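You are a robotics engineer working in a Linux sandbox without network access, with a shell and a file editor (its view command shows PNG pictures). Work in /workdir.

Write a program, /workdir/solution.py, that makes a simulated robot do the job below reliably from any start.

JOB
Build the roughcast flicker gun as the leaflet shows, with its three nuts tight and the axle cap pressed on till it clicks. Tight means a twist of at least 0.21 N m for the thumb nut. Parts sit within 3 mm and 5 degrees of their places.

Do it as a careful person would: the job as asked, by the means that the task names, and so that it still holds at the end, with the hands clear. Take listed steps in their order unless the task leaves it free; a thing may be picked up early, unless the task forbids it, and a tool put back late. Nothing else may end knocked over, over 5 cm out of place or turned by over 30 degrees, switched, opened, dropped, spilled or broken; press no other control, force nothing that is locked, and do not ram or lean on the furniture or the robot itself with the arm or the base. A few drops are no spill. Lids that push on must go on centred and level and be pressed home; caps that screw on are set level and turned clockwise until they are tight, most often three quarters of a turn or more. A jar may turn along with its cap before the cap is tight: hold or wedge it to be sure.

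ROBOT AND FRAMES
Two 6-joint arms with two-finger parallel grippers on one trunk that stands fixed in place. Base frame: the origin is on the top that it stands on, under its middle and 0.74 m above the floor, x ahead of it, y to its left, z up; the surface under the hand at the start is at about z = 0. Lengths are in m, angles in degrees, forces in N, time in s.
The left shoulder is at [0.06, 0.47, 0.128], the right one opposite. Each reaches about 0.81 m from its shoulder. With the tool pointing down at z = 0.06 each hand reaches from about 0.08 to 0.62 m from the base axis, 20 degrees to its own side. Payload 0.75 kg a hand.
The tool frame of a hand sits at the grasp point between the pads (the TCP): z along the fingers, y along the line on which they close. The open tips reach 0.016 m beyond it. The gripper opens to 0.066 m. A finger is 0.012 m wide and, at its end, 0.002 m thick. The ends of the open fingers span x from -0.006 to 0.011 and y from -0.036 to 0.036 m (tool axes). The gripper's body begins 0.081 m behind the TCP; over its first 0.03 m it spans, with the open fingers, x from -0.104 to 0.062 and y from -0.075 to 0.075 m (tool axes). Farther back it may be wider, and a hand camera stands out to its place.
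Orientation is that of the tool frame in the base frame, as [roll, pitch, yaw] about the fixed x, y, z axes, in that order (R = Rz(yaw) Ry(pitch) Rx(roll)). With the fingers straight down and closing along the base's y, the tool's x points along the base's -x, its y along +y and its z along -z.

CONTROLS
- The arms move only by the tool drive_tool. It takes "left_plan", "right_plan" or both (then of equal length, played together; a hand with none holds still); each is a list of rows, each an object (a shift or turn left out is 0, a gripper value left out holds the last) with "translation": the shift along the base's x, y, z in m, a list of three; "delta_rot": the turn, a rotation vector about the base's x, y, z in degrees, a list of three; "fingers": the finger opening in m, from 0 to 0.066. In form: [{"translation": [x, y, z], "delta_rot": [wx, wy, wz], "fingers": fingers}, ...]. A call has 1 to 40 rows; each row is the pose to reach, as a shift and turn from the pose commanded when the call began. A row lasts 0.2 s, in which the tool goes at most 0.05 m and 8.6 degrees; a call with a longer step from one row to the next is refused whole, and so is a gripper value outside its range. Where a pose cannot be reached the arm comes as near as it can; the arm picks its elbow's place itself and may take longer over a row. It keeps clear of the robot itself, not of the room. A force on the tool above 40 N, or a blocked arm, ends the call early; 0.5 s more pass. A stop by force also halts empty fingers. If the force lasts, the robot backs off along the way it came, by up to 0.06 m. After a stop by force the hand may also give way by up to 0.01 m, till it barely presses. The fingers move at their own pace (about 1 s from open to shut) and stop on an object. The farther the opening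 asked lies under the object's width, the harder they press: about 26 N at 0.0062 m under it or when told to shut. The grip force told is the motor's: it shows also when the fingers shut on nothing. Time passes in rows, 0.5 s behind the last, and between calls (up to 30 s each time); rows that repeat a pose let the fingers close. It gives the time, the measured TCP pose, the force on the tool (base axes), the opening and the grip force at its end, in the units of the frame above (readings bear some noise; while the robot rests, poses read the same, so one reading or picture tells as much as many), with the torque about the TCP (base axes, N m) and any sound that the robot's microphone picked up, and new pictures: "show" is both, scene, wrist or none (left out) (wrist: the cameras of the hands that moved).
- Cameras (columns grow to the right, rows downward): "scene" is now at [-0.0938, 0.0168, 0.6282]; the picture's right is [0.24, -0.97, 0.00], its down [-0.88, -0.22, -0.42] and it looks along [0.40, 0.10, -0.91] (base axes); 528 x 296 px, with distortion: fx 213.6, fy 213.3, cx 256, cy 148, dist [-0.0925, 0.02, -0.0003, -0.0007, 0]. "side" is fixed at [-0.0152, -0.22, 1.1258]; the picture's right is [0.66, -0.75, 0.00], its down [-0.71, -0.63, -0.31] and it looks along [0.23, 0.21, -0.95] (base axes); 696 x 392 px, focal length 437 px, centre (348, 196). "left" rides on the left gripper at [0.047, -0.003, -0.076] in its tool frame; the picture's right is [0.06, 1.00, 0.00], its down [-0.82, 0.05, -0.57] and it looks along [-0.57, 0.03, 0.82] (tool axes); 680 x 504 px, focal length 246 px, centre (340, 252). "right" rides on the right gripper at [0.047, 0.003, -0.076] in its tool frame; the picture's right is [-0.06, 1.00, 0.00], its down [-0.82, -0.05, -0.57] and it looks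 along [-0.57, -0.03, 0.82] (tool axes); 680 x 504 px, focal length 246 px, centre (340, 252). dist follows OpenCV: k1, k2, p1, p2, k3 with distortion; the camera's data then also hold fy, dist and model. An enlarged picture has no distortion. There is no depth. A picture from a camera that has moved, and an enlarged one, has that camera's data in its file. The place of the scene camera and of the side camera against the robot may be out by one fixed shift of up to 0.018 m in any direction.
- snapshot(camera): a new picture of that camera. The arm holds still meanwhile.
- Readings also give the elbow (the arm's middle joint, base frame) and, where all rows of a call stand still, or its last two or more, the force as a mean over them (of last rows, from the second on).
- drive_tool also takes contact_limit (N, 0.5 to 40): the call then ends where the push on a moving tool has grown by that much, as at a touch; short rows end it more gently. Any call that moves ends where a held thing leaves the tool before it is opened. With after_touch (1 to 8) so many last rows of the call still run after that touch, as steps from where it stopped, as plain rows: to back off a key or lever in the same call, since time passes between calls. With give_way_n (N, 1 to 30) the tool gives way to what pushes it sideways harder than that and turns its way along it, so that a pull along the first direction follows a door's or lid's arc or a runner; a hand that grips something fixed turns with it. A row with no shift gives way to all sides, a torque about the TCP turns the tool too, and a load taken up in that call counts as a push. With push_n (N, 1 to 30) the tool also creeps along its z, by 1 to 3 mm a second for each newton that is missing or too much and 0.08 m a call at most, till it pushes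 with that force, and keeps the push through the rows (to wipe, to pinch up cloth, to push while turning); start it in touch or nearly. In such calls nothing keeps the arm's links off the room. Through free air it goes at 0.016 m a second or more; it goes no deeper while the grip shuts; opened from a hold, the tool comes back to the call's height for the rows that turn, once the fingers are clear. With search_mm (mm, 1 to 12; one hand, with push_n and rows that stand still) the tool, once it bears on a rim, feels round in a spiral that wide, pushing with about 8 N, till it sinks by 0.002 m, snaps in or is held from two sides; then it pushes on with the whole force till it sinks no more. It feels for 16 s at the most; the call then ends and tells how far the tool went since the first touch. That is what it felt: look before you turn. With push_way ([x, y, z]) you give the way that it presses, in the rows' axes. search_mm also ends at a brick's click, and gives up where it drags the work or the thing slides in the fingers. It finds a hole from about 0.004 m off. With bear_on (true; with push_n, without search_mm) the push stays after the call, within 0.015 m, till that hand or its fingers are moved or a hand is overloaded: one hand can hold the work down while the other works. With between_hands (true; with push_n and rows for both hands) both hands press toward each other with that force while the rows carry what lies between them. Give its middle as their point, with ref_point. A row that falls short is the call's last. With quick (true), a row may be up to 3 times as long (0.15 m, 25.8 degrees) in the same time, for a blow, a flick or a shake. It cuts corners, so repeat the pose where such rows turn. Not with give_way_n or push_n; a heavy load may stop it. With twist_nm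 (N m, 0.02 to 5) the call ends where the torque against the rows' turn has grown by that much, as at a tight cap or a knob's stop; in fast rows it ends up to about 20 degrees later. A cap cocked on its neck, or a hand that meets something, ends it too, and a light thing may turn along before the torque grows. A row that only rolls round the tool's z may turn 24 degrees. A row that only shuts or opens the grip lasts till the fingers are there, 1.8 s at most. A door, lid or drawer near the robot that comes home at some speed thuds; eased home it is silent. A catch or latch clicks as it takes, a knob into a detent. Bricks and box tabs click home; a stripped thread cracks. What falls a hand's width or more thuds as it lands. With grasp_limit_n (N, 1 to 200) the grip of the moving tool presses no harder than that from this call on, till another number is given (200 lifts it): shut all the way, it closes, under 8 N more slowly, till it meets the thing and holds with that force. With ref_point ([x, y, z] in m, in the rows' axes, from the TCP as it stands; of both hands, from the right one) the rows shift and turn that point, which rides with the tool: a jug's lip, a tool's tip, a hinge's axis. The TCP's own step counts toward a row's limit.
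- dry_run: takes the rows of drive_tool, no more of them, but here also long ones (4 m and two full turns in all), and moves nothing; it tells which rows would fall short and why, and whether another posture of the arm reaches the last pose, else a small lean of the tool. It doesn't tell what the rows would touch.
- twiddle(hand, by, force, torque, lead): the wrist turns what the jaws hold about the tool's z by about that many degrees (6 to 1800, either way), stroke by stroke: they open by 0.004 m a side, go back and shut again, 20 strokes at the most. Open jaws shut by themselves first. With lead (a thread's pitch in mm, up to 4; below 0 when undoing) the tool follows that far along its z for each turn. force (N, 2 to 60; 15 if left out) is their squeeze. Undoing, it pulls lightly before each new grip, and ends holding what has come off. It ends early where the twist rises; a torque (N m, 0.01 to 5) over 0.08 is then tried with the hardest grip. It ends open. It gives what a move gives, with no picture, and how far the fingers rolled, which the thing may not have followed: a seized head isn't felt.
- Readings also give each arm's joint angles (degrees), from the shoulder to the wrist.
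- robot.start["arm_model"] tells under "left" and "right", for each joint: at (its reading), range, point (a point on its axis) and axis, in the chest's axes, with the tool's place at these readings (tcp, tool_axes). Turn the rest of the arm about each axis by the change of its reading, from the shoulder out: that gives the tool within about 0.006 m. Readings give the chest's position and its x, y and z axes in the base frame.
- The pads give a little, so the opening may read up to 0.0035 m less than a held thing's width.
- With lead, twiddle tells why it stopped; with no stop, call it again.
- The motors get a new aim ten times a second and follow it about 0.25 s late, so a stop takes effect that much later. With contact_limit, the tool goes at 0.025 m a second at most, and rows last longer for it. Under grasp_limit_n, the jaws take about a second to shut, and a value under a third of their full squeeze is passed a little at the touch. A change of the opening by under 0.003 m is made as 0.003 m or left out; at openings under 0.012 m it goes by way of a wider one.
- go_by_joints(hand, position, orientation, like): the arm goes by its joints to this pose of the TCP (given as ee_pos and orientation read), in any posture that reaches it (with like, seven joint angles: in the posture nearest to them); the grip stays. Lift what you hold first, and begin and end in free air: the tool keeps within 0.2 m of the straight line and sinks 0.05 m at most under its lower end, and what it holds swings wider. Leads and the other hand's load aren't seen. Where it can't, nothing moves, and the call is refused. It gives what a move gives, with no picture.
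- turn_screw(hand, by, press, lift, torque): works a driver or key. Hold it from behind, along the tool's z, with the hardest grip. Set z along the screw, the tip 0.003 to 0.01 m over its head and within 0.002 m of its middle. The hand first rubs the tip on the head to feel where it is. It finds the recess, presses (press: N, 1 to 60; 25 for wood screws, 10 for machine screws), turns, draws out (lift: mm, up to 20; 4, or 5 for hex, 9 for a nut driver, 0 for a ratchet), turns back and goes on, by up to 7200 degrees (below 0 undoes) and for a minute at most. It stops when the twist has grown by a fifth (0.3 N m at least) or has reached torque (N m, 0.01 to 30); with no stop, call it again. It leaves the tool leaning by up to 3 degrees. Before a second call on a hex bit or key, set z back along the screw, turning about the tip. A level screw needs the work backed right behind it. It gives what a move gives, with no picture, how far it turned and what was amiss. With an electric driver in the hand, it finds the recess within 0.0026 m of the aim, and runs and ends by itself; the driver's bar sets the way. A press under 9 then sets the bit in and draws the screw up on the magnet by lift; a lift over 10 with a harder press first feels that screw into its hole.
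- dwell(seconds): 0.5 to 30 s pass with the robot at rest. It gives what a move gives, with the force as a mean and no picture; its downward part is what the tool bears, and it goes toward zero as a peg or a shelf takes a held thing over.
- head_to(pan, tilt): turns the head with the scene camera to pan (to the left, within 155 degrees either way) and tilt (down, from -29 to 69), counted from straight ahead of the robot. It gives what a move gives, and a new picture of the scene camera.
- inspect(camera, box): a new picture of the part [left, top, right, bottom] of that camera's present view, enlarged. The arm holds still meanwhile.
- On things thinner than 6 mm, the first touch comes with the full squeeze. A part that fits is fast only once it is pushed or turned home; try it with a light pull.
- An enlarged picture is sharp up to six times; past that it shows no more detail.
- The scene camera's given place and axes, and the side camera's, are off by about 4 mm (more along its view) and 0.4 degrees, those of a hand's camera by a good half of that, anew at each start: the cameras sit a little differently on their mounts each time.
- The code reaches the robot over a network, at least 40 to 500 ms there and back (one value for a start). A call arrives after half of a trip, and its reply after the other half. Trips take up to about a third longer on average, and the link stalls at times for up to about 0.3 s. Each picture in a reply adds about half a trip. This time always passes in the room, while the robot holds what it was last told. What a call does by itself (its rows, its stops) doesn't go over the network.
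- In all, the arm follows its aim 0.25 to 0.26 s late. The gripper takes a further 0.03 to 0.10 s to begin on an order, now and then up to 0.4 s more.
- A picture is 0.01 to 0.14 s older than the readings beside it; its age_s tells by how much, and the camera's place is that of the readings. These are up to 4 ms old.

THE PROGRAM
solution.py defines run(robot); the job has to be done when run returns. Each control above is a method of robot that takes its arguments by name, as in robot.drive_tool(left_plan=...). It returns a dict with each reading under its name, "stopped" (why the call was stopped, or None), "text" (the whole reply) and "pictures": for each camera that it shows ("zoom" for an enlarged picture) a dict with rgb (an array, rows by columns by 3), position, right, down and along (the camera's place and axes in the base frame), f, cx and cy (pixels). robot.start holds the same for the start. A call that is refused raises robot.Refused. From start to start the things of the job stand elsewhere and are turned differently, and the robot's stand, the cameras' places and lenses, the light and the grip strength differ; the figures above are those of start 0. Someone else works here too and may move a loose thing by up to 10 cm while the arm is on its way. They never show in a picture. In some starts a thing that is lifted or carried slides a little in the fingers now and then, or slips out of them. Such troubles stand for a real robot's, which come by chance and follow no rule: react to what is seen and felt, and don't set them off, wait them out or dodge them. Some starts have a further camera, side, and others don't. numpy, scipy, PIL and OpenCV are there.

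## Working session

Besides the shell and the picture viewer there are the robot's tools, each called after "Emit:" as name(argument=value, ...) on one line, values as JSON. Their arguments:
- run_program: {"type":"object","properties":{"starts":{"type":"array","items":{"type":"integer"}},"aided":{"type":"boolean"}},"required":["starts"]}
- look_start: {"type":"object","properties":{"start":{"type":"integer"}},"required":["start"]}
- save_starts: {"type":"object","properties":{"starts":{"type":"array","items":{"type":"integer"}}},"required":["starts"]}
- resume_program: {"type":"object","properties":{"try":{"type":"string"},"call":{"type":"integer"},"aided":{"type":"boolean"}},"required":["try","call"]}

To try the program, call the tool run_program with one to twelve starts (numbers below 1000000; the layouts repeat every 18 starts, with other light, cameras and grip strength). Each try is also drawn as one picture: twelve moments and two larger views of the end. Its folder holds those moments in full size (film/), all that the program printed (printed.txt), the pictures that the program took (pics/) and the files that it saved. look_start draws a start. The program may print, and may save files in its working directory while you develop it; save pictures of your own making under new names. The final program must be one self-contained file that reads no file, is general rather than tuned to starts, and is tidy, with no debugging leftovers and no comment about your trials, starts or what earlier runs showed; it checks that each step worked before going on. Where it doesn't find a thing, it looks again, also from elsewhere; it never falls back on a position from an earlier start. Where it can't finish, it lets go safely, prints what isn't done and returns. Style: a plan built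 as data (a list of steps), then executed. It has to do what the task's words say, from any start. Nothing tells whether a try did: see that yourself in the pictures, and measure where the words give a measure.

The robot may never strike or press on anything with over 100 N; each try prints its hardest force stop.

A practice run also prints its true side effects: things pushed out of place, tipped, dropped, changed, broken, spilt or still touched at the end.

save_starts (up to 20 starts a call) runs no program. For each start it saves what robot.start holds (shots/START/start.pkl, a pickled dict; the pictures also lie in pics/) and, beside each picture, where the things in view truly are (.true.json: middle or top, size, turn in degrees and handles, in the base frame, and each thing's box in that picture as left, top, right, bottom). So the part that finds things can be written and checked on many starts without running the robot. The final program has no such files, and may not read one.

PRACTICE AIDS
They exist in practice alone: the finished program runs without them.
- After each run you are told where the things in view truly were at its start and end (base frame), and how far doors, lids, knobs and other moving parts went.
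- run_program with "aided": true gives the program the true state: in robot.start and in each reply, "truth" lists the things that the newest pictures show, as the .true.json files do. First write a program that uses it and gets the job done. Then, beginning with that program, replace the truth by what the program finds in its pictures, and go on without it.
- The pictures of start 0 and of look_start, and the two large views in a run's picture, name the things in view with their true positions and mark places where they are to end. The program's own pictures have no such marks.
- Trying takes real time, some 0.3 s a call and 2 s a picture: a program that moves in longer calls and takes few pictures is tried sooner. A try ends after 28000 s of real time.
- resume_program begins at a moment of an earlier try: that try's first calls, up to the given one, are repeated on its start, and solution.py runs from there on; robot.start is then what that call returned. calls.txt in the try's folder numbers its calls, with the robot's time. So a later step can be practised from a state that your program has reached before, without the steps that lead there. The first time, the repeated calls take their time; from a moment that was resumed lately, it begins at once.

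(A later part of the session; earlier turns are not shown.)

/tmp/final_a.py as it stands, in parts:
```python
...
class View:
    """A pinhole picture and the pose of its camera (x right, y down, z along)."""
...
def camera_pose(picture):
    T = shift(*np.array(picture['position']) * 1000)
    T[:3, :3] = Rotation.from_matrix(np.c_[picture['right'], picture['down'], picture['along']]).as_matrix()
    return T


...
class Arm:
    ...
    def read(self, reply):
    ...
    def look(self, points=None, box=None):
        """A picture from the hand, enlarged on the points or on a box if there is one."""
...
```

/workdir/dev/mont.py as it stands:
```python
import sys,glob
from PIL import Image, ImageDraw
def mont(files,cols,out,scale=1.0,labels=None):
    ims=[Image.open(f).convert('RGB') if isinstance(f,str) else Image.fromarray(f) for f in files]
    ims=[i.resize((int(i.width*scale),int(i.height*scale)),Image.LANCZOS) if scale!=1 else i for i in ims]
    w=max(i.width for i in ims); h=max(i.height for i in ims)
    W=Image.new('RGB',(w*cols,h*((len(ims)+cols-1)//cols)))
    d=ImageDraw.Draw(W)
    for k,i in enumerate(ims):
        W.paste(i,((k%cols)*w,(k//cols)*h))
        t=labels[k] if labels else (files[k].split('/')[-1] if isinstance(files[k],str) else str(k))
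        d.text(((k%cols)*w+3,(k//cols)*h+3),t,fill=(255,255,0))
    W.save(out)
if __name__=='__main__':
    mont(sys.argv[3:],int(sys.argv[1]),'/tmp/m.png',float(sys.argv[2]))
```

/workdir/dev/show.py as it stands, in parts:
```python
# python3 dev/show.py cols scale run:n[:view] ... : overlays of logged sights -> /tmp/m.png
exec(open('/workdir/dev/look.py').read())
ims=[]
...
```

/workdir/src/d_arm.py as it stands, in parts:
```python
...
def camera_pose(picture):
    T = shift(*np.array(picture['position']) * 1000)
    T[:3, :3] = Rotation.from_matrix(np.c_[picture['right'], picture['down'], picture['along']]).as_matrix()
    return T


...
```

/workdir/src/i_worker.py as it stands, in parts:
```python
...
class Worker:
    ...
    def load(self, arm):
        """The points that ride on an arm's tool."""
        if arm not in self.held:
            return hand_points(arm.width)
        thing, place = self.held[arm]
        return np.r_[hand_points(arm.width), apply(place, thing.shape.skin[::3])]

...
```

Emit:
run_program(starts=[87,88,89,90,91,92,93,94,95,96,97,98])

```text
start 87: the program ran to its end; ended at 1451 s after 828 calls; force stops 0; side effects: none; picture: runs/043_start87/film.png
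truly, at the start (base frame, m): flicker gun frame middle [0.341, 0.043, 0.085], turned -84.0 degrees; square shaft middle [0.315, 0.46, 0.092], turned -90.0 degrees; spring comb wheel middle [0.262, 0.242, 0.009], turned -91.0 degrees; nylon spacer middle [0.47, -0.399, 0.006], turned -111.0 degrees; spring comb wheel middle [0.065, 0.315, 0.009], turned 92.0 degrees; nylon spacer middle [0.148, -0.144, 0.006], turned 126.0 degrees; spring comb wheel middle [0.254, -0.14, 0.009], turned -82.0 degrees; nylon spacer middle [0.098, -0.275, 0.006], turned 105.0 degrees; spring comb wheel middle [0.316, -0.457, 0.009], turned -5.0 degrees; flicker bar middle [0.38, 0.46, 0.07], turned -90.0 degrees; wooden carrying handle middle [0.563, 0.36, 0.056], turned -178.0 degrees; curved hood middle [0.426, -0.259, 0.056], turned -97.0 degrees; upper side plate middle [0.423, 0.281, 0.013], turned -91.0 degrees; crank middle [0.485, -0.007, 0.025], turned -90.0 degrees; thumb nut middle [0.192, 0.085, 0.007], turned -107.0 degrees; thumb nut middle [0.166, 0.218, 0.007], turned 22.0 degrees
truly, at the end (base frame, m): flicker gun frame middle [0.343, 0.046, 0.085], turned -84.0 degrees; square shaft middle [0.34, 0.04, 0.082], turned -174.0 degrees; spring comb wheel middle [0.34, 0.04, 0.016], turned -84.0 degrees; nylon spacer middle [0.34, 0.04, 0.061], turned -55.0 degrees; spring comb wheel middle [0.34, 0.04, 0.106], turned -84.0 degrees; nylon spacer middle [0.341, 0.04, 0.031], turned 171.0 degrees; spring comb wheel middle [0.34, 0.04, 0.046], turned -174.0 degrees; nylon spacer middle [0.341, 0.04, 0.091], turned -159.0 degrees; spring comb wheel middle [0.34, 0.04, 0.076], turned 96.0 degrees; flicker bar middle [0.358, -0.018, 0.06], turned -158.0 degrees; wooden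 carrying handle middle [0.405, 0.132, 0.06], turned 149.0 degrees; curved hood middle [0.339, 0.03, 0.06], turned -84.0 degrees; upper side plate middle [0.344, 0.045, 0.13], turned -84.0 degrees; crank middle [0.344, 0.008, 0.167], turned -84.0 degrees; thumb nut middle [0.412, 0.028, 0.128], turned -126.0 degrees; thumb nut middle [0.405, 0.132, 0.128], turned -10.0 degrees
upper plate: the plate is not where it was
tighten the first nut: it bears 0.38 N m
tighten the second nut: it bears 0.37 N m
tighten the third nut: it bears 0.41 N m
The flicker gun is built.

start 88: the program ran to its end; ended at 1335 s after 830 calls; force stops 0; side effects: none; picture: runs/043_start88/film.png
truly, at the start (base frame, m): flicker gun frame middle [0.337, 0.031, 0.085], turned -91.0 degrees; square shaft middle [0.315, 0.46, 0.092], turned -90.0 degrees; spring comb wheel middle [0.101, 0.137, 0.009], turned 18.0 degrees; nylon spacer middle [0.3, -0.174, 0.006], turned -85.0 degrees; spring comb wheel middle [0.257, 0.29, 0.009], turned 82.0 degrees; nylon spacer middle [0.433, -0.274, 0.006], turned 94.0 degrees; spring comb wheel middle [0.119, -0.147, 0.009], turned 9.0 degrees; nylon spacer middle [0.233, -0.111, 0.006], turned -21.0 degrees; spring comb wheel middle [0.288, -0.315, 0.009], turned 128.0 degrees; flicker bar middle [0.38, 0.46, 0.07], turned -90.0 degrees; wooden carrying handle middle [0.531, 0.483, 0.056], turned 34.0 degrees; curved hood middle [0.563, -0.359, 0.056], turned 87.0 degrees; upper side plate middle [0.439, 0.29, 0.013], turned -90.0 degrees; crank middle [0.468, -0.057, 0.025], turned -101.0 degrees; thumb nut middle [0.356, -0.137, 0.007], turned 117.0 degrees; thumb nut middle [0.161, -0.01, 0.007], turned 43.0 degrees
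truly, at the end (base frame, m): flicker gun frame middle [0.333, 0.03, 0.085], turned -90.0 degrees; square shaft middle [0.329, 0.024, 0.082], turned 180.0 degrees; spring comb wheel middle [0.329, 0.025, 0.046], turned 0.0 degrees; nylon spacer middle [0.329, 0.024, 0.061], turned -76.0 degrees; spring comb wheel middle [0.329, 0.024, 0.016], turned 90.0 degrees; nylon spacer middle [0.328, 0.025, 0.031], turned 134.0 degrees; spring comb wheel middle [0.329, 0.025, 0.076], turned 0.0 degrees; nylon spacer middle [0.329, 0.025, 0.091], turned 45.0 degrees; spring comb wheel middle [0.329, 0.025, 0.106], turned -89.0 degrees; flicker bar middle [0.342, -0.035, 0.06], turned -166.0 degrees; wooden carrying handle middle [0.404, 0.11, 0.06], turned -24.0 degrees; curved hood middle [0.328, 0.014, 0.06], turned -90.0 degrees; upper side plate middle [0.333, 0.03, 0.13], turned -90.0 degrees; crank middle [0.329, -0.008, 0.167], turned -91.0 degrees; thumb nut middle [0.256, -0.056, 0.128], turned -89.0 degrees; thumb nut middle [0.403, 0.109, 0.128], turned 134.0 degrees
tighten the first nut: it bears 0.39 N m
tighten the second nut: it bears 0.34 N m
tighten the third nut: it bears 0.37 N m
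axle cap: the fingers did not close on the cap
The flicker gun is built.

start 89: the program ran to its end; ended at 1337 s after 812 calls; force stops 0; side effects: none; picture: runs/043_start89/film.png
truly, at the start (base frame, m): flicker gun frame middle [0.34, 0.039, 0.085], turned -93.0 degrees; square shaft middle [0.315, 0.46, 0.092], turned -90.0 degrees; spring comb wheel middle [0.262, 0.257, 0.009], turned -91.0 degrees; nylon spacer middle [0.191, -0.186, 0.006], turned -14.0 degrees; spring comb wheel middle [0.215, 0.454, 0.009], turned -163.0 degrees; nylon spacer middle [0.168, -0.381, 0.006], turned 104.0 degrees; spring comb wheel middle [0.292, -0.138, 0.009], turned -98.0 degrees; nylon spacer middle [0.398, -0.151, 0.006], turned 125.0 degrees; spring comb wheel middle [0.265, -0.27, 0.009], turned -90.0 degrees; flicker bar middle [0.38, 0.46, 0.07], turned -90.0 degrees; wooden carrying handle middle [0.341, 0.534, 0.056], turned -57.0 degrees; curved hood middle [0.538, -0.419, 0.056], turned -106.0 degrees; upper side plate middle [0.433, 0.284, 0.013], turned -92.0 degrees; crank middle [0.478, 0.076, 0.025], turned -98.0 degrees; thumb nut middle [0.111, 0.025, 0.007], turned -159.0 degrees; thumb nut middle [0.142, 0.187, 0.007], turned -18.0 degrees
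truly, at the end (base frame, m): flicker gun frame middle [0.342, 0.041, 0.085], turned -94.0 degrees; square shaft middle [0.337, 0.037, 0.082], turned 176.0 degrees; spring comb wheel middle [0.338, 0.036, 0.016], turned -95.0 degrees; nylon spacer middle [0.337, 0.037, 0.061], turned -138.0 degrees; spring comb wheel middle [0.338, 0.036, 0.106], turned -94.0 degrees; nylon spacer middle [0.338, 0.037, 0.091], turned -96.0 degrees; spring comb wheel middle [0.337, 0.037, 0.046], turned -94.0 degrees; nylon spacer middle [0.337, 0.036, 0.031], turned 117.0 degrees; spring comb wheel middle [0.337, 0.036, 0.076], turned 176.0 degrees; flicker bar middle [0.346, -0.023, 0.06], turned -169.0 degrees; wooden carrying handle middle [0.417, 0.116, 0.06], turned -130.0 degrees; curved hood middle [0.336, 0.026, 0.06], turned -94.0 degrees; upper side plate middle [0.343, 0.041, 0.13], turned -94.0 degrees; crank middle [0.335, 0.005, 0.167], turned -94.0 degrees; thumb nut middle [0.407, 0.013, 0.128], turned -106.0 degrees; thumb nut middle [0.418, 0.116, 0.128], turned -77.0 degrees
tighten the first nut: it bears 0.34 N m
tighten the second nut: it bears 0.34 N m
tighten the third nut: it bears 0.34 N m
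The flicker gun is built.

start 90: the program ran to its end; ended at 2109 s after 1142 calls; force stops 0; side effects: none; picture: runs/043_start90/film.png
truly, at the start (base frame, m): flicker gun frame middle [0.3, 0.055, 0.085], turned -80.0 degrees; square shaft middle [0.265, 0.46, 0.092], turned -90.0 degrees; spring comb wheel middle [0.014, 0.123, 0.009], turned -3.0 degrees; nylon spacer middle [0.026, -0.197, 0.006], turned 177.0 degrees; spring comb wheel middle [0.18, 0.32, 0.009], turned -14.0 degrees; nylon spacer middle [0.353, -0.371, 0.006], turned 126.0 degrees; spring comb wheel middle [0.115, -0.074, 0.009], turned 174.0 degrees; nylon spacer middle [0.61, -0.384, 0.006], turned 81.0 degrees; spring comb wheel middle [0.219, -0.25, 0.009], turned -98.0 degrees; flicker bar middle [0.33, 0.46, 0.07], turned -90.0 degrees; wooden carrying handle middle [0.378, 0.436, 0.07], turned 104.0 degrees; curved hood middle [0.379, -0.23, 0.056], turned -90.0 degrees; upper side plate middle [0.38, 0.294, 0.013], turned -94.0 degrees; crank middle [0.439, 0.009, 0.025], turned -86.0 degrees; thumb nut middle [0.146, 0.095, 0.007], turned 65.0 degrees; thumb nut middle [0.236, -0.146, 0.007], turned -145.0 degrees
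truly, at the end (base frame, m): flicker gun frame middle [0.3, 0.056, 0.085], turned -80.0 degrees; square shaft middle [0.297, 0.05, 0.082], turned -170.0 degrees; spring comb wheel middle [0.297, 0.051, 0.046], turned 11.0 degrees; nylon spacer middle [0.297, 0.051, 0.091], turned 52.0 degrees; spring comb wheel middle [0.296, 0.05, 0.106], turned 100.0 degrees; nylon spacer middle [0.297, 0.05, 0.061], turned 55.0 degrees; spring comb wheel middle [0.297, 0.051, 0.016], turned -170.0 degrees; nylon spacer middle [0.297, 0.051, 0.031], turned 115.0 degrees; spring comb wheel middle [0.297, 0.051, 0.076], turned -80.0 degrees; flicker bar middle [0.319, -0.007, 0.06], turned -164.0 degrees; wooden carrying handle middle [0.356, 0.146, 0.06], turned 62.0 degrees; curved hood middle [0.297, 0.039, 0.06], turned -80.0 degrees; upper side plate middle [0.301, 0.057, 0.13], turned -80.0 degrees; crank middle [0.18, 0.181, 0.025], turned -36.0 degrees; thumb nut middle [0.357, 0.147, 0.128], turned 115.0 degrees; thumb nut middle [0.176, -0.179, 0.013], turned 137.0 degrees
tighten the first nut: it bears 0.33 N m
tighten the second nut: it bears 0.34 N m
set on the third nut: the right hand lost what it held
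set on the third nut: the nut has moved
set on the third nut: the right hand lost what it held
set on the third nut: the nut has moved
set on the third nut: the right hand lost what it held
set on the third nut: the right hand lost what it held
set on the third nut: no nut is to be seen
set on the third nut: no nut is to be seen
set on the third nut: no nut is to be seen
set on the third nut: no nut is to be seen
Stopped at "set on the third nut": it failed 10 times. Not done: set on the third nut, tighten the third nut, crank, axle cap, press the cap home, take the hands away.

start 91: the program ran to its end; ended at 1387 s after 881 calls; force stops 0; side effects: none; picture: runs/043_start91/film.png
truly, at the start (base frame, m): flicker gun frame middle [0.363, 0.04, 0.085], turned -88.0 degrees; square shaft middle [0.315, 0.46, 0.092], turned -90.0 degrees; spring comb wheel middle [0.258, 0.217, 0.009], turned -96.0 degrees; nylon spacer middle [0.124, -0.203, 0.006], turned 155.0 degrees; spring comb wheel middle [0.246, 0.35, 0.009], turned 165.0 degrees; nylon spacer middle [0.429, -0.234, 0.006], turned 82.0 degrees; spring comb wheel middle [0.185, -0.096, 0.009], turned -103.0 degrees; nylon spacer middle [0.39, -0.335, 0.006], turned -120.0 degrees; spring comb wheel middle [0.257, -0.243, 0.009], turned 72.0 degrees; flicker bar middle [0.38, 0.46, 0.07], turned -90.0 degrees; wooden carrying handle middle [0.356, 0.526, 0.056], turned 104.0 degrees; curved hood middle [0.543, -0.376, 0.056], turned -94.0 degrees; upper side plate middle [0.423, 0.304, 0.013], turned -90.0 degrees; crank middle [0.489, 0.078, 0.025], turned -93.0 degrees; thumb nut middle [0.151, 0.197, 0.007], turned -74.0 degrees; thumb nut middle [0.221, 0.07, 0.007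], turned 148.0 degrees
truly, at the end (base frame, m): flicker gun frame middle [0.363, 0.041, 0.085], turned -89.0 degrees; square shaft middle [0.359, 0.036, 0.082], turned -179.0 degrees; spring comb wheel middle [0.359, 0.036, 0.046], turned -89.0 degrees; nylon spacer middle [0.359, 0.036, 0.031], turned -178.0 degrees; spring comb wheel middle [0.359, 0.036, 0.076], turned -180.0 degrees; nylon spacer middle [0.359, 0.037, 0.061], turned 106.0 degrees; spring comb wheel middle [0.359, 0.036, 0.016], turned -89.0 degrees; nylon spacer middle [0.358, 0.037, 0.091], turned -104.0 degrees; spring comb wheel middle [0.359, 0.036, 0.106], turned 91.0 degrees; flicker bar middle [0.372, -0.023, 0.06], turned -165.0 degrees; wooden carrying handle middle [0.433, 0.123, 0.06], turned 23.0 degrees; curved hood middle [0.358, 0.026, 0.06], turned -89.0 degrees; upper side plate middle [0.364, 0.041, 0.13], turned -89.0 degrees; crank middle [0.359, 0.004, 0.167], turned -90.0 degrees; thumb nut middle [0.433, 0.122, 0.128], turned 3.0 degrees; thumb nut middle [0.431, 0.018, 0.128], turned 117.0 degrees
hood: the hood is not where it was
tighten the first nut: it bears 0.32 N m
tighten the second nut: it bears 0.32 N m
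tighten the third nut: it bears 0.35 N m
The flicker gun is built.

start 92: the program ran to its end; ended at 3192 s after 1604 calls; force stops 0; side effects: none; picture: runs/043_start92/film.png
truly, at the start (base frame, m): flicker gun frame middle [0.342, 0.035, 0.085], turned -88.0 degrees; square shaft middle [0.315, 0.46, 0.092], turned -90.0 degrees; spring comb wheel middle [0.318, 0.218, 0.009], turned -99.0 degrees; nylon spacer middle [0.101, -0.015, 0.006], turned 160.0 degrees; spring comb wheel middle [0.184, 0.29, 0.009], turned -104.0 degrees; nylon spacer middle [0.072, -0.26, 0.006], turned 67.0 degrees; spring comb wheel middle [0.244, -0.142, 0.009], turned -93.0 degrees; nylon spacer middle [0.47, -0.435, 0.006], turned -68.0 degrees; spring comb wheel middle [0.268, -0.323, 0.009], turned -88.0 degrees; flicker bar middle [0.38, 0.46, 0.07], turned -90.0 degrees; wooden carrying handle middle [0.427, 0.54, 0.056], turned -144.0 degrees; curved hood middle [0.423, -0.281, 0.056], turned -84.0 degrees; upper side plate middle [0.558, 0.365, 0.013], turned -105.0 degrees; crank middle [0.481, 0.072, 0.025], turned -83.0 degrees; thumb nut middle [0.112, 0.144, 0.007], turned 163.0 degrees; thumb nut middle [0.12, 0.085, 0.007], turned 92.0 degrees
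truly, at the end (base frame, m): flicker gun frame middle [0.351, 0.038, 0.085], turned -92.0 degrees; square shaft middle [0.346, 0.033, 0.082], turned 177.0 degrees; spring comb wheel middle [0.346, 0.033, 0.016], turned -93.0 degrees; nylon spacer middle [0.346, 0.033, 0.091], turned 13.0 degrees; spring comb wheel middle [0.347, 0.033, 0.046], turned -2.0 degrees; nylon spacer middle [0.346, 0.034, 0.061], turned 130.0 degrees; spring comb wheel middle [0.346, 0.033, 0.076], turned 178.0 degrees; nylon spacer middle [0.347, 0.033, 0.031], turned 9.0 degrees; spring comb wheel middle [0.346, 0.033, 0.106], turned -2.0 degrees; flicker bar middle [0.356, -0.027, 0.06], turned -169.0 degrees; wooden carrying handle middle [0.425, 0.114, 0.06], turned 64.0 degrees; curved hood middle [0.344, 0.023, 0.061], turned -92.0 degrees; upper side plate middle [0.35, 0.039, 0.13], turned -92.0 degrees; crank middle [0.481, 0.072, 0.025], turned -83.0 degrees; thumb nut middle [0.417, 0.011, 0.128], turned 83.0 degrees; thumb nut middle [0.425, 0.114, 0.128], turned 41.0 degrees
tighten the first nut: it bears 0.38 N m
tighten the second nut: it bears 0.40 N m
set on the third nut: the right hand lost what it held
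set on the third nut: no nut is to be seen
set on the third nut: no nut is to be seen
set on the third nut: no nut is to be seen
set on the third nut: no nut is to be seen
set on the third nut: no nut is to be seen
set on the third nut: no nut is to be seen
set on the third nut: no nut is to be seen
set on the third nut: no nut is to be seen
set on the third nut: no nut is to be seen
Stopped at "set on the third nut": it failed 10 times. Not done: set on the third nut, tighten the third nut, crank, axle cap, press the cap home, take the hands away.

start 93: the program ran to its end; ended at 1358 s after 843 calls; force stops 0; side effects: none; picture: runs/043_start93/film.png
truly, at the start (base frame, m): flicker gun frame middle [0.342, 0.025, 0.085], turned -85.0 degrees; square shaft middle [0.315, 0.46, 0.092], turned -90.0 degrees; spring comb wheel middle [0.258, 0.214, 0.009], turned -94.0 degrees; nylon spacer middle [0.131, -0.364, 0.006], turned -49.0 degrees; spring comb wheel middle [0.226, 0.354, 0.009], turned -82.0 degrees; nylon spacer middle [0.291, -0.444, 0.006], turned -7.0 degrees; spring comb wheel middle [0.157, -0.123, 0.009], turned -13.0 degrees; nylon spacer middle [0.569, -0.319, 0.006], turned -82.0 degrees; spring comb wheel middle [0.174, -0.258, 0.009], turned 95.0 degrees; flicker bar middle [0.38, 0.46, 0.07], turned -90.0 degrees; wooden carrying handle middle [0.373, 0.503, 0.056], turned -58.0 degrees; curved hood middle [0.398, -0.268, 0.056], turned 76.0 degrees; upper side plate middle [0.439, 0.29, 0.013], turned -90.0 degrees; crank middle [0.492, 0.026, 0.025], turned -98.0 degrees; thumb nut middle [0.173, 0.082, 0.007], turned -8.0 degrees; thumb nut middle [0.163, 0.176, 0.007], turned 97.0 degrees
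truly, at the end (base frame, m): flicker gun frame middle [0.341, 0.027, 0.085], turned -84.0 degrees; square shaft middle [0.337, 0.021, 0.082], turned -174.0 degrees; spring comb wheel middle [0.338, 0.021, 0.016], turned -85.0 degrees; nylon spacer middle [0.337, 0.022, 0.061], turned 96.0 degrees; spring comb wheel middle [0.338, 0.021, 0.076], turned -84.0 degrees; nylon spacer middle [0.338, 0.022, 0.031], turned -40.0 degrees; spring comb wheel middle [0.337, 0.021, 0.046], turned 6.0 degrees; nylon spacer middle [0.338, 0.022, 0.091], turned -27.0 degrees; spring comb wheel middle [0.337, 0.022, 0.106], turned 96.0 degrees; flicker bar middle [0.356, -0.036, 0.06], turned -167.0 degrees; wooden carrying handle middle [0.404, 0.114, 0.06], turned -27.0 degrees; curved hood middle [0.337, 0.01, 0.06], turned -84.0 degrees; upper side plate middle [0.341, 0.027, 0.13], turned -84.0 degrees; crank middle [0.34, -0.01, 0.167], turned -85.0 degrees; thumb nut middle [0.41, 0.009, 0.128], turned -36.0 degrees; thumb nut middle [0.404, 0.113, 0.128], turned 51.0 degrees
upper plate: the left hand lost what it held
upper plate: the left hand lost what it held
tighten the first nut: it bears 0.37 N m
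tighten the second nut: it bears 0.34 N m
tighten the third nut: it bears 0.33 N m
The flicker gun is built.

start 94: the program ran to its end; ended at 1325 s after 836 calls; force stops 0; side effects: none; picture: runs/043_start94/film.png
truly, at the start (base frame, m): flicker gun frame middle [0.343, 0.041, 0.085], turned -93.0 degrees; square shaft middle [0.315, 0.46, 0.092], turned -90.0 degrees; spring comb wheel middle [0.265, 0.22, 0.009], turned -90.0 degrees; nylon spacer middle [0.284, -0.311, 0.006], turned -5.0 degrees; spring comb wheel middle [0.204, 0.359, 0.009], turned -31.0 degrees; nylon spacer middle [0.429, -0.371, 0.006], turned 31.0 degrees; spring comb wheel middle [0.245, -0.151, 0.009], turned -87.0 degrees; nylon spacer middle [0.603, -0.287, 0.006], turned -96.0 degrees; spring comb wheel middle [0.172, -0.273, 0.009], turned 86.0 degrees; flicker bar middle [0.38, 0.46, 0.07], turned -90.0 degrees; wooden carrying handle middle [0.573, 0.292, 0.056], turned 170.0 degrees; curved hood middle [0.425, -0.237, 0.056], turned -86.0 degrees; upper side plate middle [0.439, 0.29, 0.013], turned -90.0 degrees; crank middle [0.485, -0.055, 0.025], turned -95.0 degrees; thumb nut middle [0.176, 0.094, 0.007], turned 0.0 degrees; thumb nut middle [0.155, 0.037, 0.007], turned -144.0 degrees
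truly, at the end (base frame, m): flicker gun frame middle [0.344, 0.042, 0.085], turned -93.0 degrees; square shaft middle [0.34, 0.037, 0.082], turned 177.0 degrees; spring comb wheel middle [0.34, 0.036, 0.016], turned -93.0 degrees; nylon spacer middle [0.34, 0.038, 0.061], turned 40.0 degrees; spring comb wheel middle [0.341, 0.037, 0.106], turned 87.0 degrees; nylon spacer middle [0.341, 0.037, 0.031], turned -51.0 degrees; spring comb wheel middle [0.34, 0.036, 0.046], turned -92.0 degrees; nylon spacer middle [0.34, 0.038, 0.091], turned -49.0 degrees; spring comb wheel middle [0.34, 0.037, 0.076], turned 88.0 degrees; flicker bar middle [0.348, -0.022, 0.06], turned -169.0 degrees; wooden carrying handle middle [0.42, 0.118, 0.06], turned 140.0 degrees; curved hood middle [0.338, 0.027, 0.06], turned -93.0 degrees; upper side plate middle [0.345, 0.043, 0.13], turned -93.0 degrees; crank middle [0.339, 0.005, 0.167], turned -93.0 degrees; thumb nut middle [0.262, -0.039, 0.128], turned 13.0 degrees; thumb nut middle [0.42, 0.117, 0.128], turned 161.0 degrees
tighten the first nut: it bears 0.37 N m
tighten the second nut: it bears 0.41 N m
tighten the third nut: it bears 0.37 N m
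The flicker gun is built.

start 95: the program ran to its end; ended at 1438 s after 824 calls; force stops 0; side effects: none; picture: runs/043_start95/film.png
truly, at the start (base frame, m): flicker gun frame middle [0.357, 0.043, 0.085], turned -85.0 degrees; square shaft middle [0.315, 0.46, 0.092], turned -90.0 degrees; spring comb wheel middle [0.226, 0.229, 0.009], turned -88.0 degrees; nylon spacer middle [0.342, -0.471, 0.006], turned -41.0 degrees; spring comb wheel middle [0.097, 0.266, 0.009], turned -1.0 degrees; nylon spacer middle [0.08, -0.261, 0.006], turned -97.0 degrees; spring comb wheel middle [0.238, -0.145, 0.009], turned -99.0 degrees; nylon spacer middle [0.424, -0.358, 0.006], turned 70.0 degrees; spring comb wheel middle [0.264, -0.286, 0.009], turned -91.0 degrees; flicker bar middle [0.38, 0.46, 0.07], turned -90.0 degrees; wooden carrying handle middle [0.301, 0.353, 0.056], turned -158.0 degrees; curved hood middle [0.412, -0.161, 0.056], turned -89.0 degrees; upper side plate middle [0.428, 0.277, 0.013], turned -90.0 degrees; crank middle [0.498, 0.023, 0.025], turned -88.0 degrees; thumb nut middle [0.137, 0.169, 0.007], turned -35.0 degrees; thumb nut middle [0.194, 0.05, 0.007], turned -61.0 degrees
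truly, at the end (base frame, m): flicker gun frame middle [0.357, 0.044, 0.085], turned -85.0 degrees; square shaft middle [0.354, 0.039, 0.082], turned -174.0 degrees; spring comb wheel middle [0.354, 0.039, 0.016], turned -84.0 degrees; nylon spacer middle [0.353, 0.039, 0.061], turned -81.0 degrees; spring comb wheel middle [0.354, 0.039, 0.076], turned -84.0 degrees; nylon spacer middle [0.354, 0.039, 0.091], turned 155.0 degrees; spring comb wheel middle [0.354, 0.039, 0.046], turned -85.0 degrees; nylon spacer middle [0.353, 0.039, 0.031], turned 126.0 degrees; spring comb wheel middle [0.353, 0.039, 0.106], turned -84.0 degrees; flicker bar middle [0.371, -0.019, 0.06], turned -160.0 degrees; wooden carrying handle middle [0.421, 0.129, 0.06], turned -152.0 degrees; curved hood middle [0.354, 0.028, 0.06], turned -86.0 degrees; upper side plate middle [0.357, 0.044, 0.13], turned -86.0 degrees; crank middle [0.356, 0.007, 0.167], turned -84.0 degrees; thumb nut middle [0.422, 0.129, 0.128], turned -69.0 degrees; thumb nut middle [0.426, 0.025, 0.128], turned -33.0 degrees
tighten the first nut: it bears 0.36 N m
tighten the second nut: it bears 0.33 N m
tighten the third nut: it bears 0.33 N m
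The flicker gun is built.

start 96: the program ran to its end; ended at 1320 s after 774 calls; force stops 0; side effects: none; picture: runs/043_start96/film.png
truly, at the start (base frame, m): flicker gun frame middle [0.335, 0.044, 0.085], turned -82.0 degrees; square shaft middle [0.315, 0.46, 0.092], turned -90.0 degrees; spring comb wheel middle [0.213, 0.225, 0.009], turned -88.0 degrees; nylon spacer middle [0.181, -0.328, 0.006], turned -60.0 degrees; spring comb wheel middle [0.217, 0.382, 0.009], turned -160.0 degrees; nylon spacer middle [0.397, -0.383, 0.006], turned -135.0 degrees; spring comb wheel middle [0.086, -0.111, 0.009], turned -4.0 degrees; nylon spacer middle [0.156, -0.222, 0.006], turned -100.0 degrees; spring comb wheel middle [0.589, -0.323, 0.009], turned 98.0 degrees; flicker bar middle [0.38, 0.46, 0.07], turned -90.0 degrees; wooden carrying handle middle [0.259, 0.511, 0.056], turned 160.0 degrees; curved hood middle [0.357, -0.211, 0.056], turned 179.0 degrees; upper side plate middle [0.439, 0.291, 0.013], turned -90.0 degrees; crank middle [0.496, 0.0, 0.025], turned -85.0 degrees; thumb nut middle [0.077, 0.022, 0.007], turned 4.0 degrees; thumb nut middle [0.19, 0.082, 0.007], turned 126.0 degrees
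truly, at the end (base frame, m): flicker gun frame middle [0.335, 0.046, 0.085], turned -81.0 degrees; square shaft middle [0.332, 0.041, 0.082], turned -171.0 degrees; spring comb wheel middle [0.332, 0.041, 0.016], turned -81.0 degrees; nylon spacer middle [0.333, 0.041, 0.091], turned 84.0 degrees; spring comb wheel middle [0.332, 0.041, 0.106], turned -80.0 degrees; nylon spacer middle [0.332, 0.04, 0.031], turned -108.0 degrees; spring comb wheel middle [0.332, 0.041, 0.046], turned 9.0 degrees; nylon spacer middle [0.331, 0.041, 0.061], turned 159.0 degrees; spring comb wheel middle [0.332, 0.041, 0.076], turned -171.0 degrees; flicker bar middle [0.354, -0.016, 0.06], turned -156.0 degrees; wooden carrying handle middle [0.393, 0.136, 0.06], turned 96.0 degrees; curved hood middle [0.333, 0.029, 0.06], turned -81.0 degrees; upper side plate middle [0.335, 0.047, 0.13], turned -81.0 degrees; crank middle [0.337, 0.009, 0.167], turned -81.0 degrees; thumb nut middle [0.272, -0.05, 0.128], turned 127.0 degrees; thumb nut middle [0.405, 0.033, 0.128], turned 122.0 degrees
tighten the first nut: it bears 0.32 N m
tighten the second nut: it bears 0.33 N m
tighten the third nut: it bears 0.35 N m
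The flicker gun is built.

start 97: the program ran to its end; ended at 1301 s after 814 calls; force stops 0; side effects: none; picture: runs/043_start97/film.png
truly, at the start (base frame, m): flicker gun frame middle [0.277, 0.042, 0.085], turned -93.0 degrees; square shaft middle [0.265, 0.46, 0.092], turned -90.0 degrees; spring comb wheel middle [0.209, 0.224, 0.009], turned -86.0 degrees; nylon spacer middle [0.091, -0.14, 0.006], turned -39.0 degrees; spring comb wheel middle [0.191, 0.351, 0.009], turned -171.0 degrees; nylon spacer middle [0.277, -0.383, 0.006], turned 128.0 degrees; spring comb wheel middle [0.215, -0.14, 0.009], turned -90.0 degrees; nylon spacer middle [0.378, -0.488, 0.006], turned 69.0 degrees; spring comb wheel middle [0.176, -0.273, 0.009], turned 169.0 degrees; flicker bar middle [0.33, 0.46, 0.07], turned -90.0 degrees; wooden carrying handle middle [0.193, 0.442, 0.056], turned -49.0 degrees; curved hood middle [0.365, -0.222, 0.056], turned -91.0 degrees; upper side plate middle [0.383, 0.278, 0.013], turned -92.0 degrees; crank middle [0.438, 0.01, 0.025], turned -93.0 degrees; thumb nut middle [0.109, -0.026, 0.007], turned 151.0 degrees; thumb nut middle [0.011, -0.11, 0.007], turned 110.0 degrees
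truly, at the end (base frame, m): flicker gun frame middle [0.279, 0.046, 0.085], turned -90.0 degrees; square shaft middle [0.275, 0.041, 0.082], turned -180.0 degrees; spring comb wheel middle [0.275, 0.041, 0.016], turned -90.0 degrees; nylon spacer middle [0.275, 0.041, 0.031], turned -14.0 degrees; spring comb wheel middle [0.275, 0.04, 0.106], turned 90.0 degrees; nylon spacer middle [0.275, 0.042, 0.091], turned -167.0 degrees; spring comb wheel middle [0.275, 0.041, 0.046], turned -90.0 degrees; nylon spacer middle [0.274, 0.041, 0.061], turned 135.0 degrees; spring comb wheel middle [0.274, 0.041, 0.076], turned -180.0 degrees; flicker bar middle [0.288, -0.018, 0.06], turned -165.0 degrees; wooden carrying handle middle [0.35, 0.126, 0.06], turned 113.0 degrees; curved hood middle [0.273, 0.03, 0.06], turned -90.0 degrees; upper side plate middle [0.279, 0.047, 0.13], turned -90.0 degrees; crank middle [0.276, 0.009, 0.167], turned -89.0 degrees; thumb nut middle [0.202, -0.04, 0.128], turned 127.0 degrees; thumb nut middle [0.346, 0.022, 0.128], turned 121.0 degrees
tighten the first nut: it bears 0.36 N m
tighten the second nut: the nut slid out of the fingers
tighten the second nut: it bears 0.32 N m
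tighten the third nut: it bears 0.39 N m
The flicker gun is built.

start 98: the program ran to its end; ended at 1428 s after 888 calls; force stops 0; side effects: none; picture: runs/043_start98/film.png
truly, at the start (base frame, m): flicker gun frame middle [0.36, 0.033, 0.085], turned -93.0 degrees; square shaft middle [0.315, 0.46, 0.092], turned -90.0 degrees; spring comb wheel middle [0.228, 0.222, 0.009], turned -77.0 degrees; nylon spacer middle [0.208, -0.239, 0.006], turned -77.0 degrees; spring comb wheel middle [0.08, 0.317, 0.009], turned -158.0 degrees; nylon spacer middle [0.103, -0.358, 0.006], turned 162.0 degrees; spring comb wheel middle [0.273, -0.141, 0.009], turned -86.0 degrees; nylon spacer middle [0.302, -0.295, 0.006], turned -91.0 degrees; spring comb wheel middle [0.094, -0.245, 0.009], turned -168.0 degrees; flicker bar middle [0.38, 0.46, 0.07], turned -90.0 degrees; wooden carrying handle middle [0.304, 0.551, 0.056], turned -102.0 degrees; curved hood middle [0.432, -0.204, 0.056], turned -88.0 degrees; upper side plate middle [0.429, 0.289, 0.013], turned -88.0 degrees; crank middle [0.498, 0.06, 0.025], turned -92.0 degrees; thumb nut middle [0.082, -0.115, 0.007], turned -46.0 degrees; thumb nut middle [0.122, 0.059, 0.007], turned 115.0 degrees
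truly, at the end (base frame, m): flicker gun frame middle [0.361, 0.039, 0.085], turned -89.0 degrees; square shaft middle [0.357, 0.033, 0.082], turned -178.0 degrees; spring comb wheel middle [0.357, 0.034, 0.016], turned -88.0 degrees; nylon spacer middle [0.357, 0.033, 0.031], turned -177.0 degrees; spring comb wheel middle [0.356, 0.033, 0.106], turned 92.0 degrees; nylon spacer middle [0.357, 0.034, 0.091], turned -62.0 degrees; spring comb wheel middle [0.357, 0.034, 0.076], turned -88.0 degrees; nylon spacer middle [0.356, 0.033, 0.061], turned -119.0 degrees; spring comb wheel middle [0.357, 0.033, 0.046], turned -178.0 degrees; flicker bar middle [0.37, -0.026, 0.06], turned -165.0 degrees; wooden carrying handle middle [0.43, 0.12, 0.06], turned 114.0 degrees; curved hood middle [0.356, 0.023, 0.06], turned -89.0 degrees; upper side plate middle [0.36, 0.038, 0.13], turned -89.0 degrees; crank middle [0.358, 0.001, 0.167], turned -88.0 degrees; thumb nut middle [0.285, -0.048, 0.128], turned -70.0 degrees; thumb nut middle [0.43, 0.12, 0.128], turned 76.0 degrees
tighten the first nut: it bears 0.37 N m
tighten the second nut: it bears 0.32 N m
tighten the third nut: it bears 0.43 N m
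The flicker gun is built.
```

```bash
cd /workdir; ls runs/043_start92; ls runs/043_start92/pics | wc -l; ls runs/043_start92/pics | tail -3; grep -n -i "left the tool\|thud" runs/043_start9{0,2}/calls.txt | cut -c1-220; head -c 600 runs/043_start92/calls.txt; tail -2 runs/043_start92/calls.txt | cut -c1-300
```

```text
calls.txt
film
film.png
pics
printed.txt
solution.py
1624
994_zoom.png
995_zoom.json
995_zoom.png
1 0.8 s go_by_joints
2 2.0 s drive_tool
3 3.4 s drive_tool
4 4.2 s go_by_joints
5 5.6 s drive_tool
6 7.8 s drive_tool
7 9.0 s head_to
8 9.1 s inspect
9 9.3 s inspect
10 9.4 s inspect
11 9.5 s inspect
12 9.6 s inspect
13 9.8 s inspect
14 9.9 s inspect
15 10.1 s inspect
16 10.2 s inspect
17 10.3 s inspect
18 10.5 s inspect
19 14.1 s drive_tool
20 14.2 s snapshot
21 16.9 s drive_tool
22 16.9 s snapshot
23 20.4 s drive_tool
24 20.5 s snapshot
25 25.9 s drive_tool
26 26.9 s drive_tool
27 26.9 s snapshot
28 30.2 s drive_tool
29 30.3 s snapshot
30 32.7 s drive_tool
31 32.8 s snapshot
32 37.8 s drive_1603 3187.5 s drive_tool
1604 3191.8 s drive_tool
```

View /workdir/runs/043_start92/film.png

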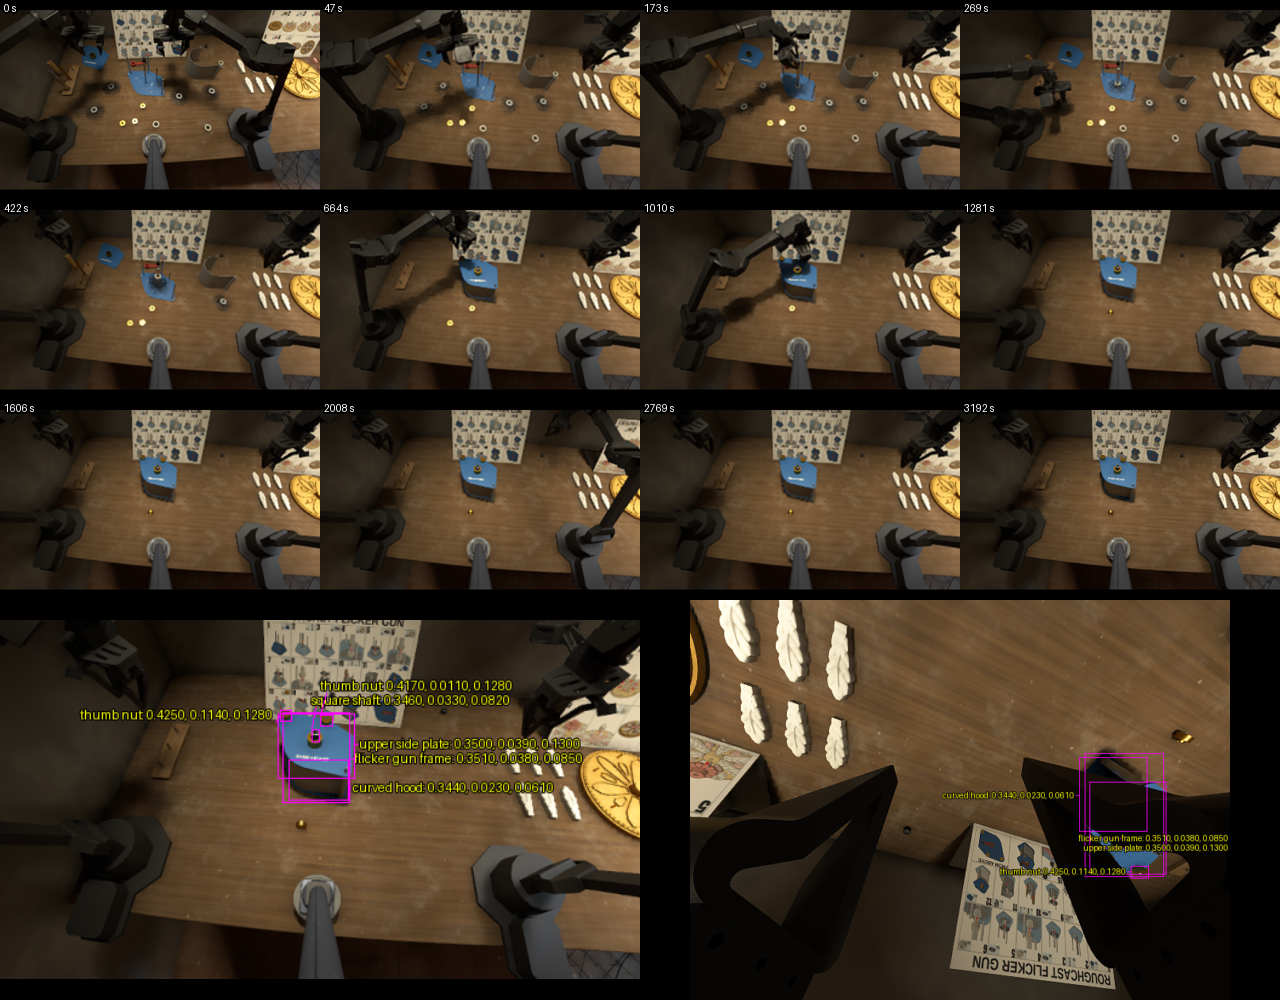

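```bash
cd /workdir; cat > dev/pics.py <<'E'
exec(open('/workdir/dev/look.py').read())
import json,os,re
def pics(run):
    out=[]
    for f in sorted(glob.glob('/workdir/runs/%s/pics/*.json'%run),key=lambda f:int(os.path.basename(f).split('_')[0])):
        if 'true' in f: continue
        out.append((int(os.path.basename(f).split('_')[0]),f[:-5],json.load(open(f))))
    return out
def view_of(p):
    n,f,j=p; return View(np.ascontiguousarray(cv2.imread(f+'.png')[...,::-1]),camera_pose(j),j['f'],j['cx'],j['cy'])
def groups(P):
    G=[]
    for p in P:
        if G and p[1].endswith('zoom') and G[-1][-1][1].endswith('zoom') and norm(np.subtract(p[2]['position'],G[-1][-1][2]['position']))<0.002: G[-1].append(p)
        else: G.append([p])
    return G
E
cat > /tmp/n1.py <<'E'
exec(open('/workdir/dev/pics.py').read())
for run in ('043_start92','043_start90'):
    G=groups(pics(run)); print(run,[(g[0][0],len(g)) for g in G if len(g)>=4][:40])
print(G[5][0][2])
E
python3 /tmp/n1.py
```

```text
043_start92 [(9, 11), (830, 24), (857, 4), (863, 4), (870, 4), (876, 4), (884, 4), (890, 4), (897, 4), (905, 4), (912, 4), (919, 4), (925, 24), (952, 4), (958, 4), (965, 4), (972, 4), (979, 4), (985, 4), (992, 4), (1000, 4), (1007, 4), (1014, 4), (1020, 24), (1047, 4), (1053, 4), (1060, 4), (1066, 4), (1073, 4), (1079, 4), (1087, 4), (1094, 4), (1101, 4), (1108, 4), (1114, 24), (1141, 4), (1147, 4), (1154, 4), (1160, 4), (1168, 4)]
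043_start90 [(9, 16), (651, 17), (684, 17), (762, 17), (791, 34), (828, 4), (835, 4), (842, 4), (848, 4), (855, 4), (861, 4), (868, 4), (874, 4), (881, 4), (889, 4), (895, 34), (931, 4), (939, 4), (946, 4), (952, 4), (958, 4), (964, 4), (972, 4), (978, 4), (985, 4), (992, 4), (998, 34), (1035, 4), (1042, 4), (1049, 4), (1055, 4), (1061, 4), (1067, 4), (1075, 4), (1081, 4), (1088, 4), (1095, 4), (1101, 34), (1138, 4), (1145, 4)]
{'position': [-0.087, 0.0065, 0.6322], 'right': [0.0886, -0.9961, 0.0], 'down': [-0.8798, -0.0783, -0.4689], 'along': [0.4671, 0.0416, -0.8832], 'f': 852.7, 'cx': 796.9, 'cy': 484.3, 'age_s': 0.027}
```

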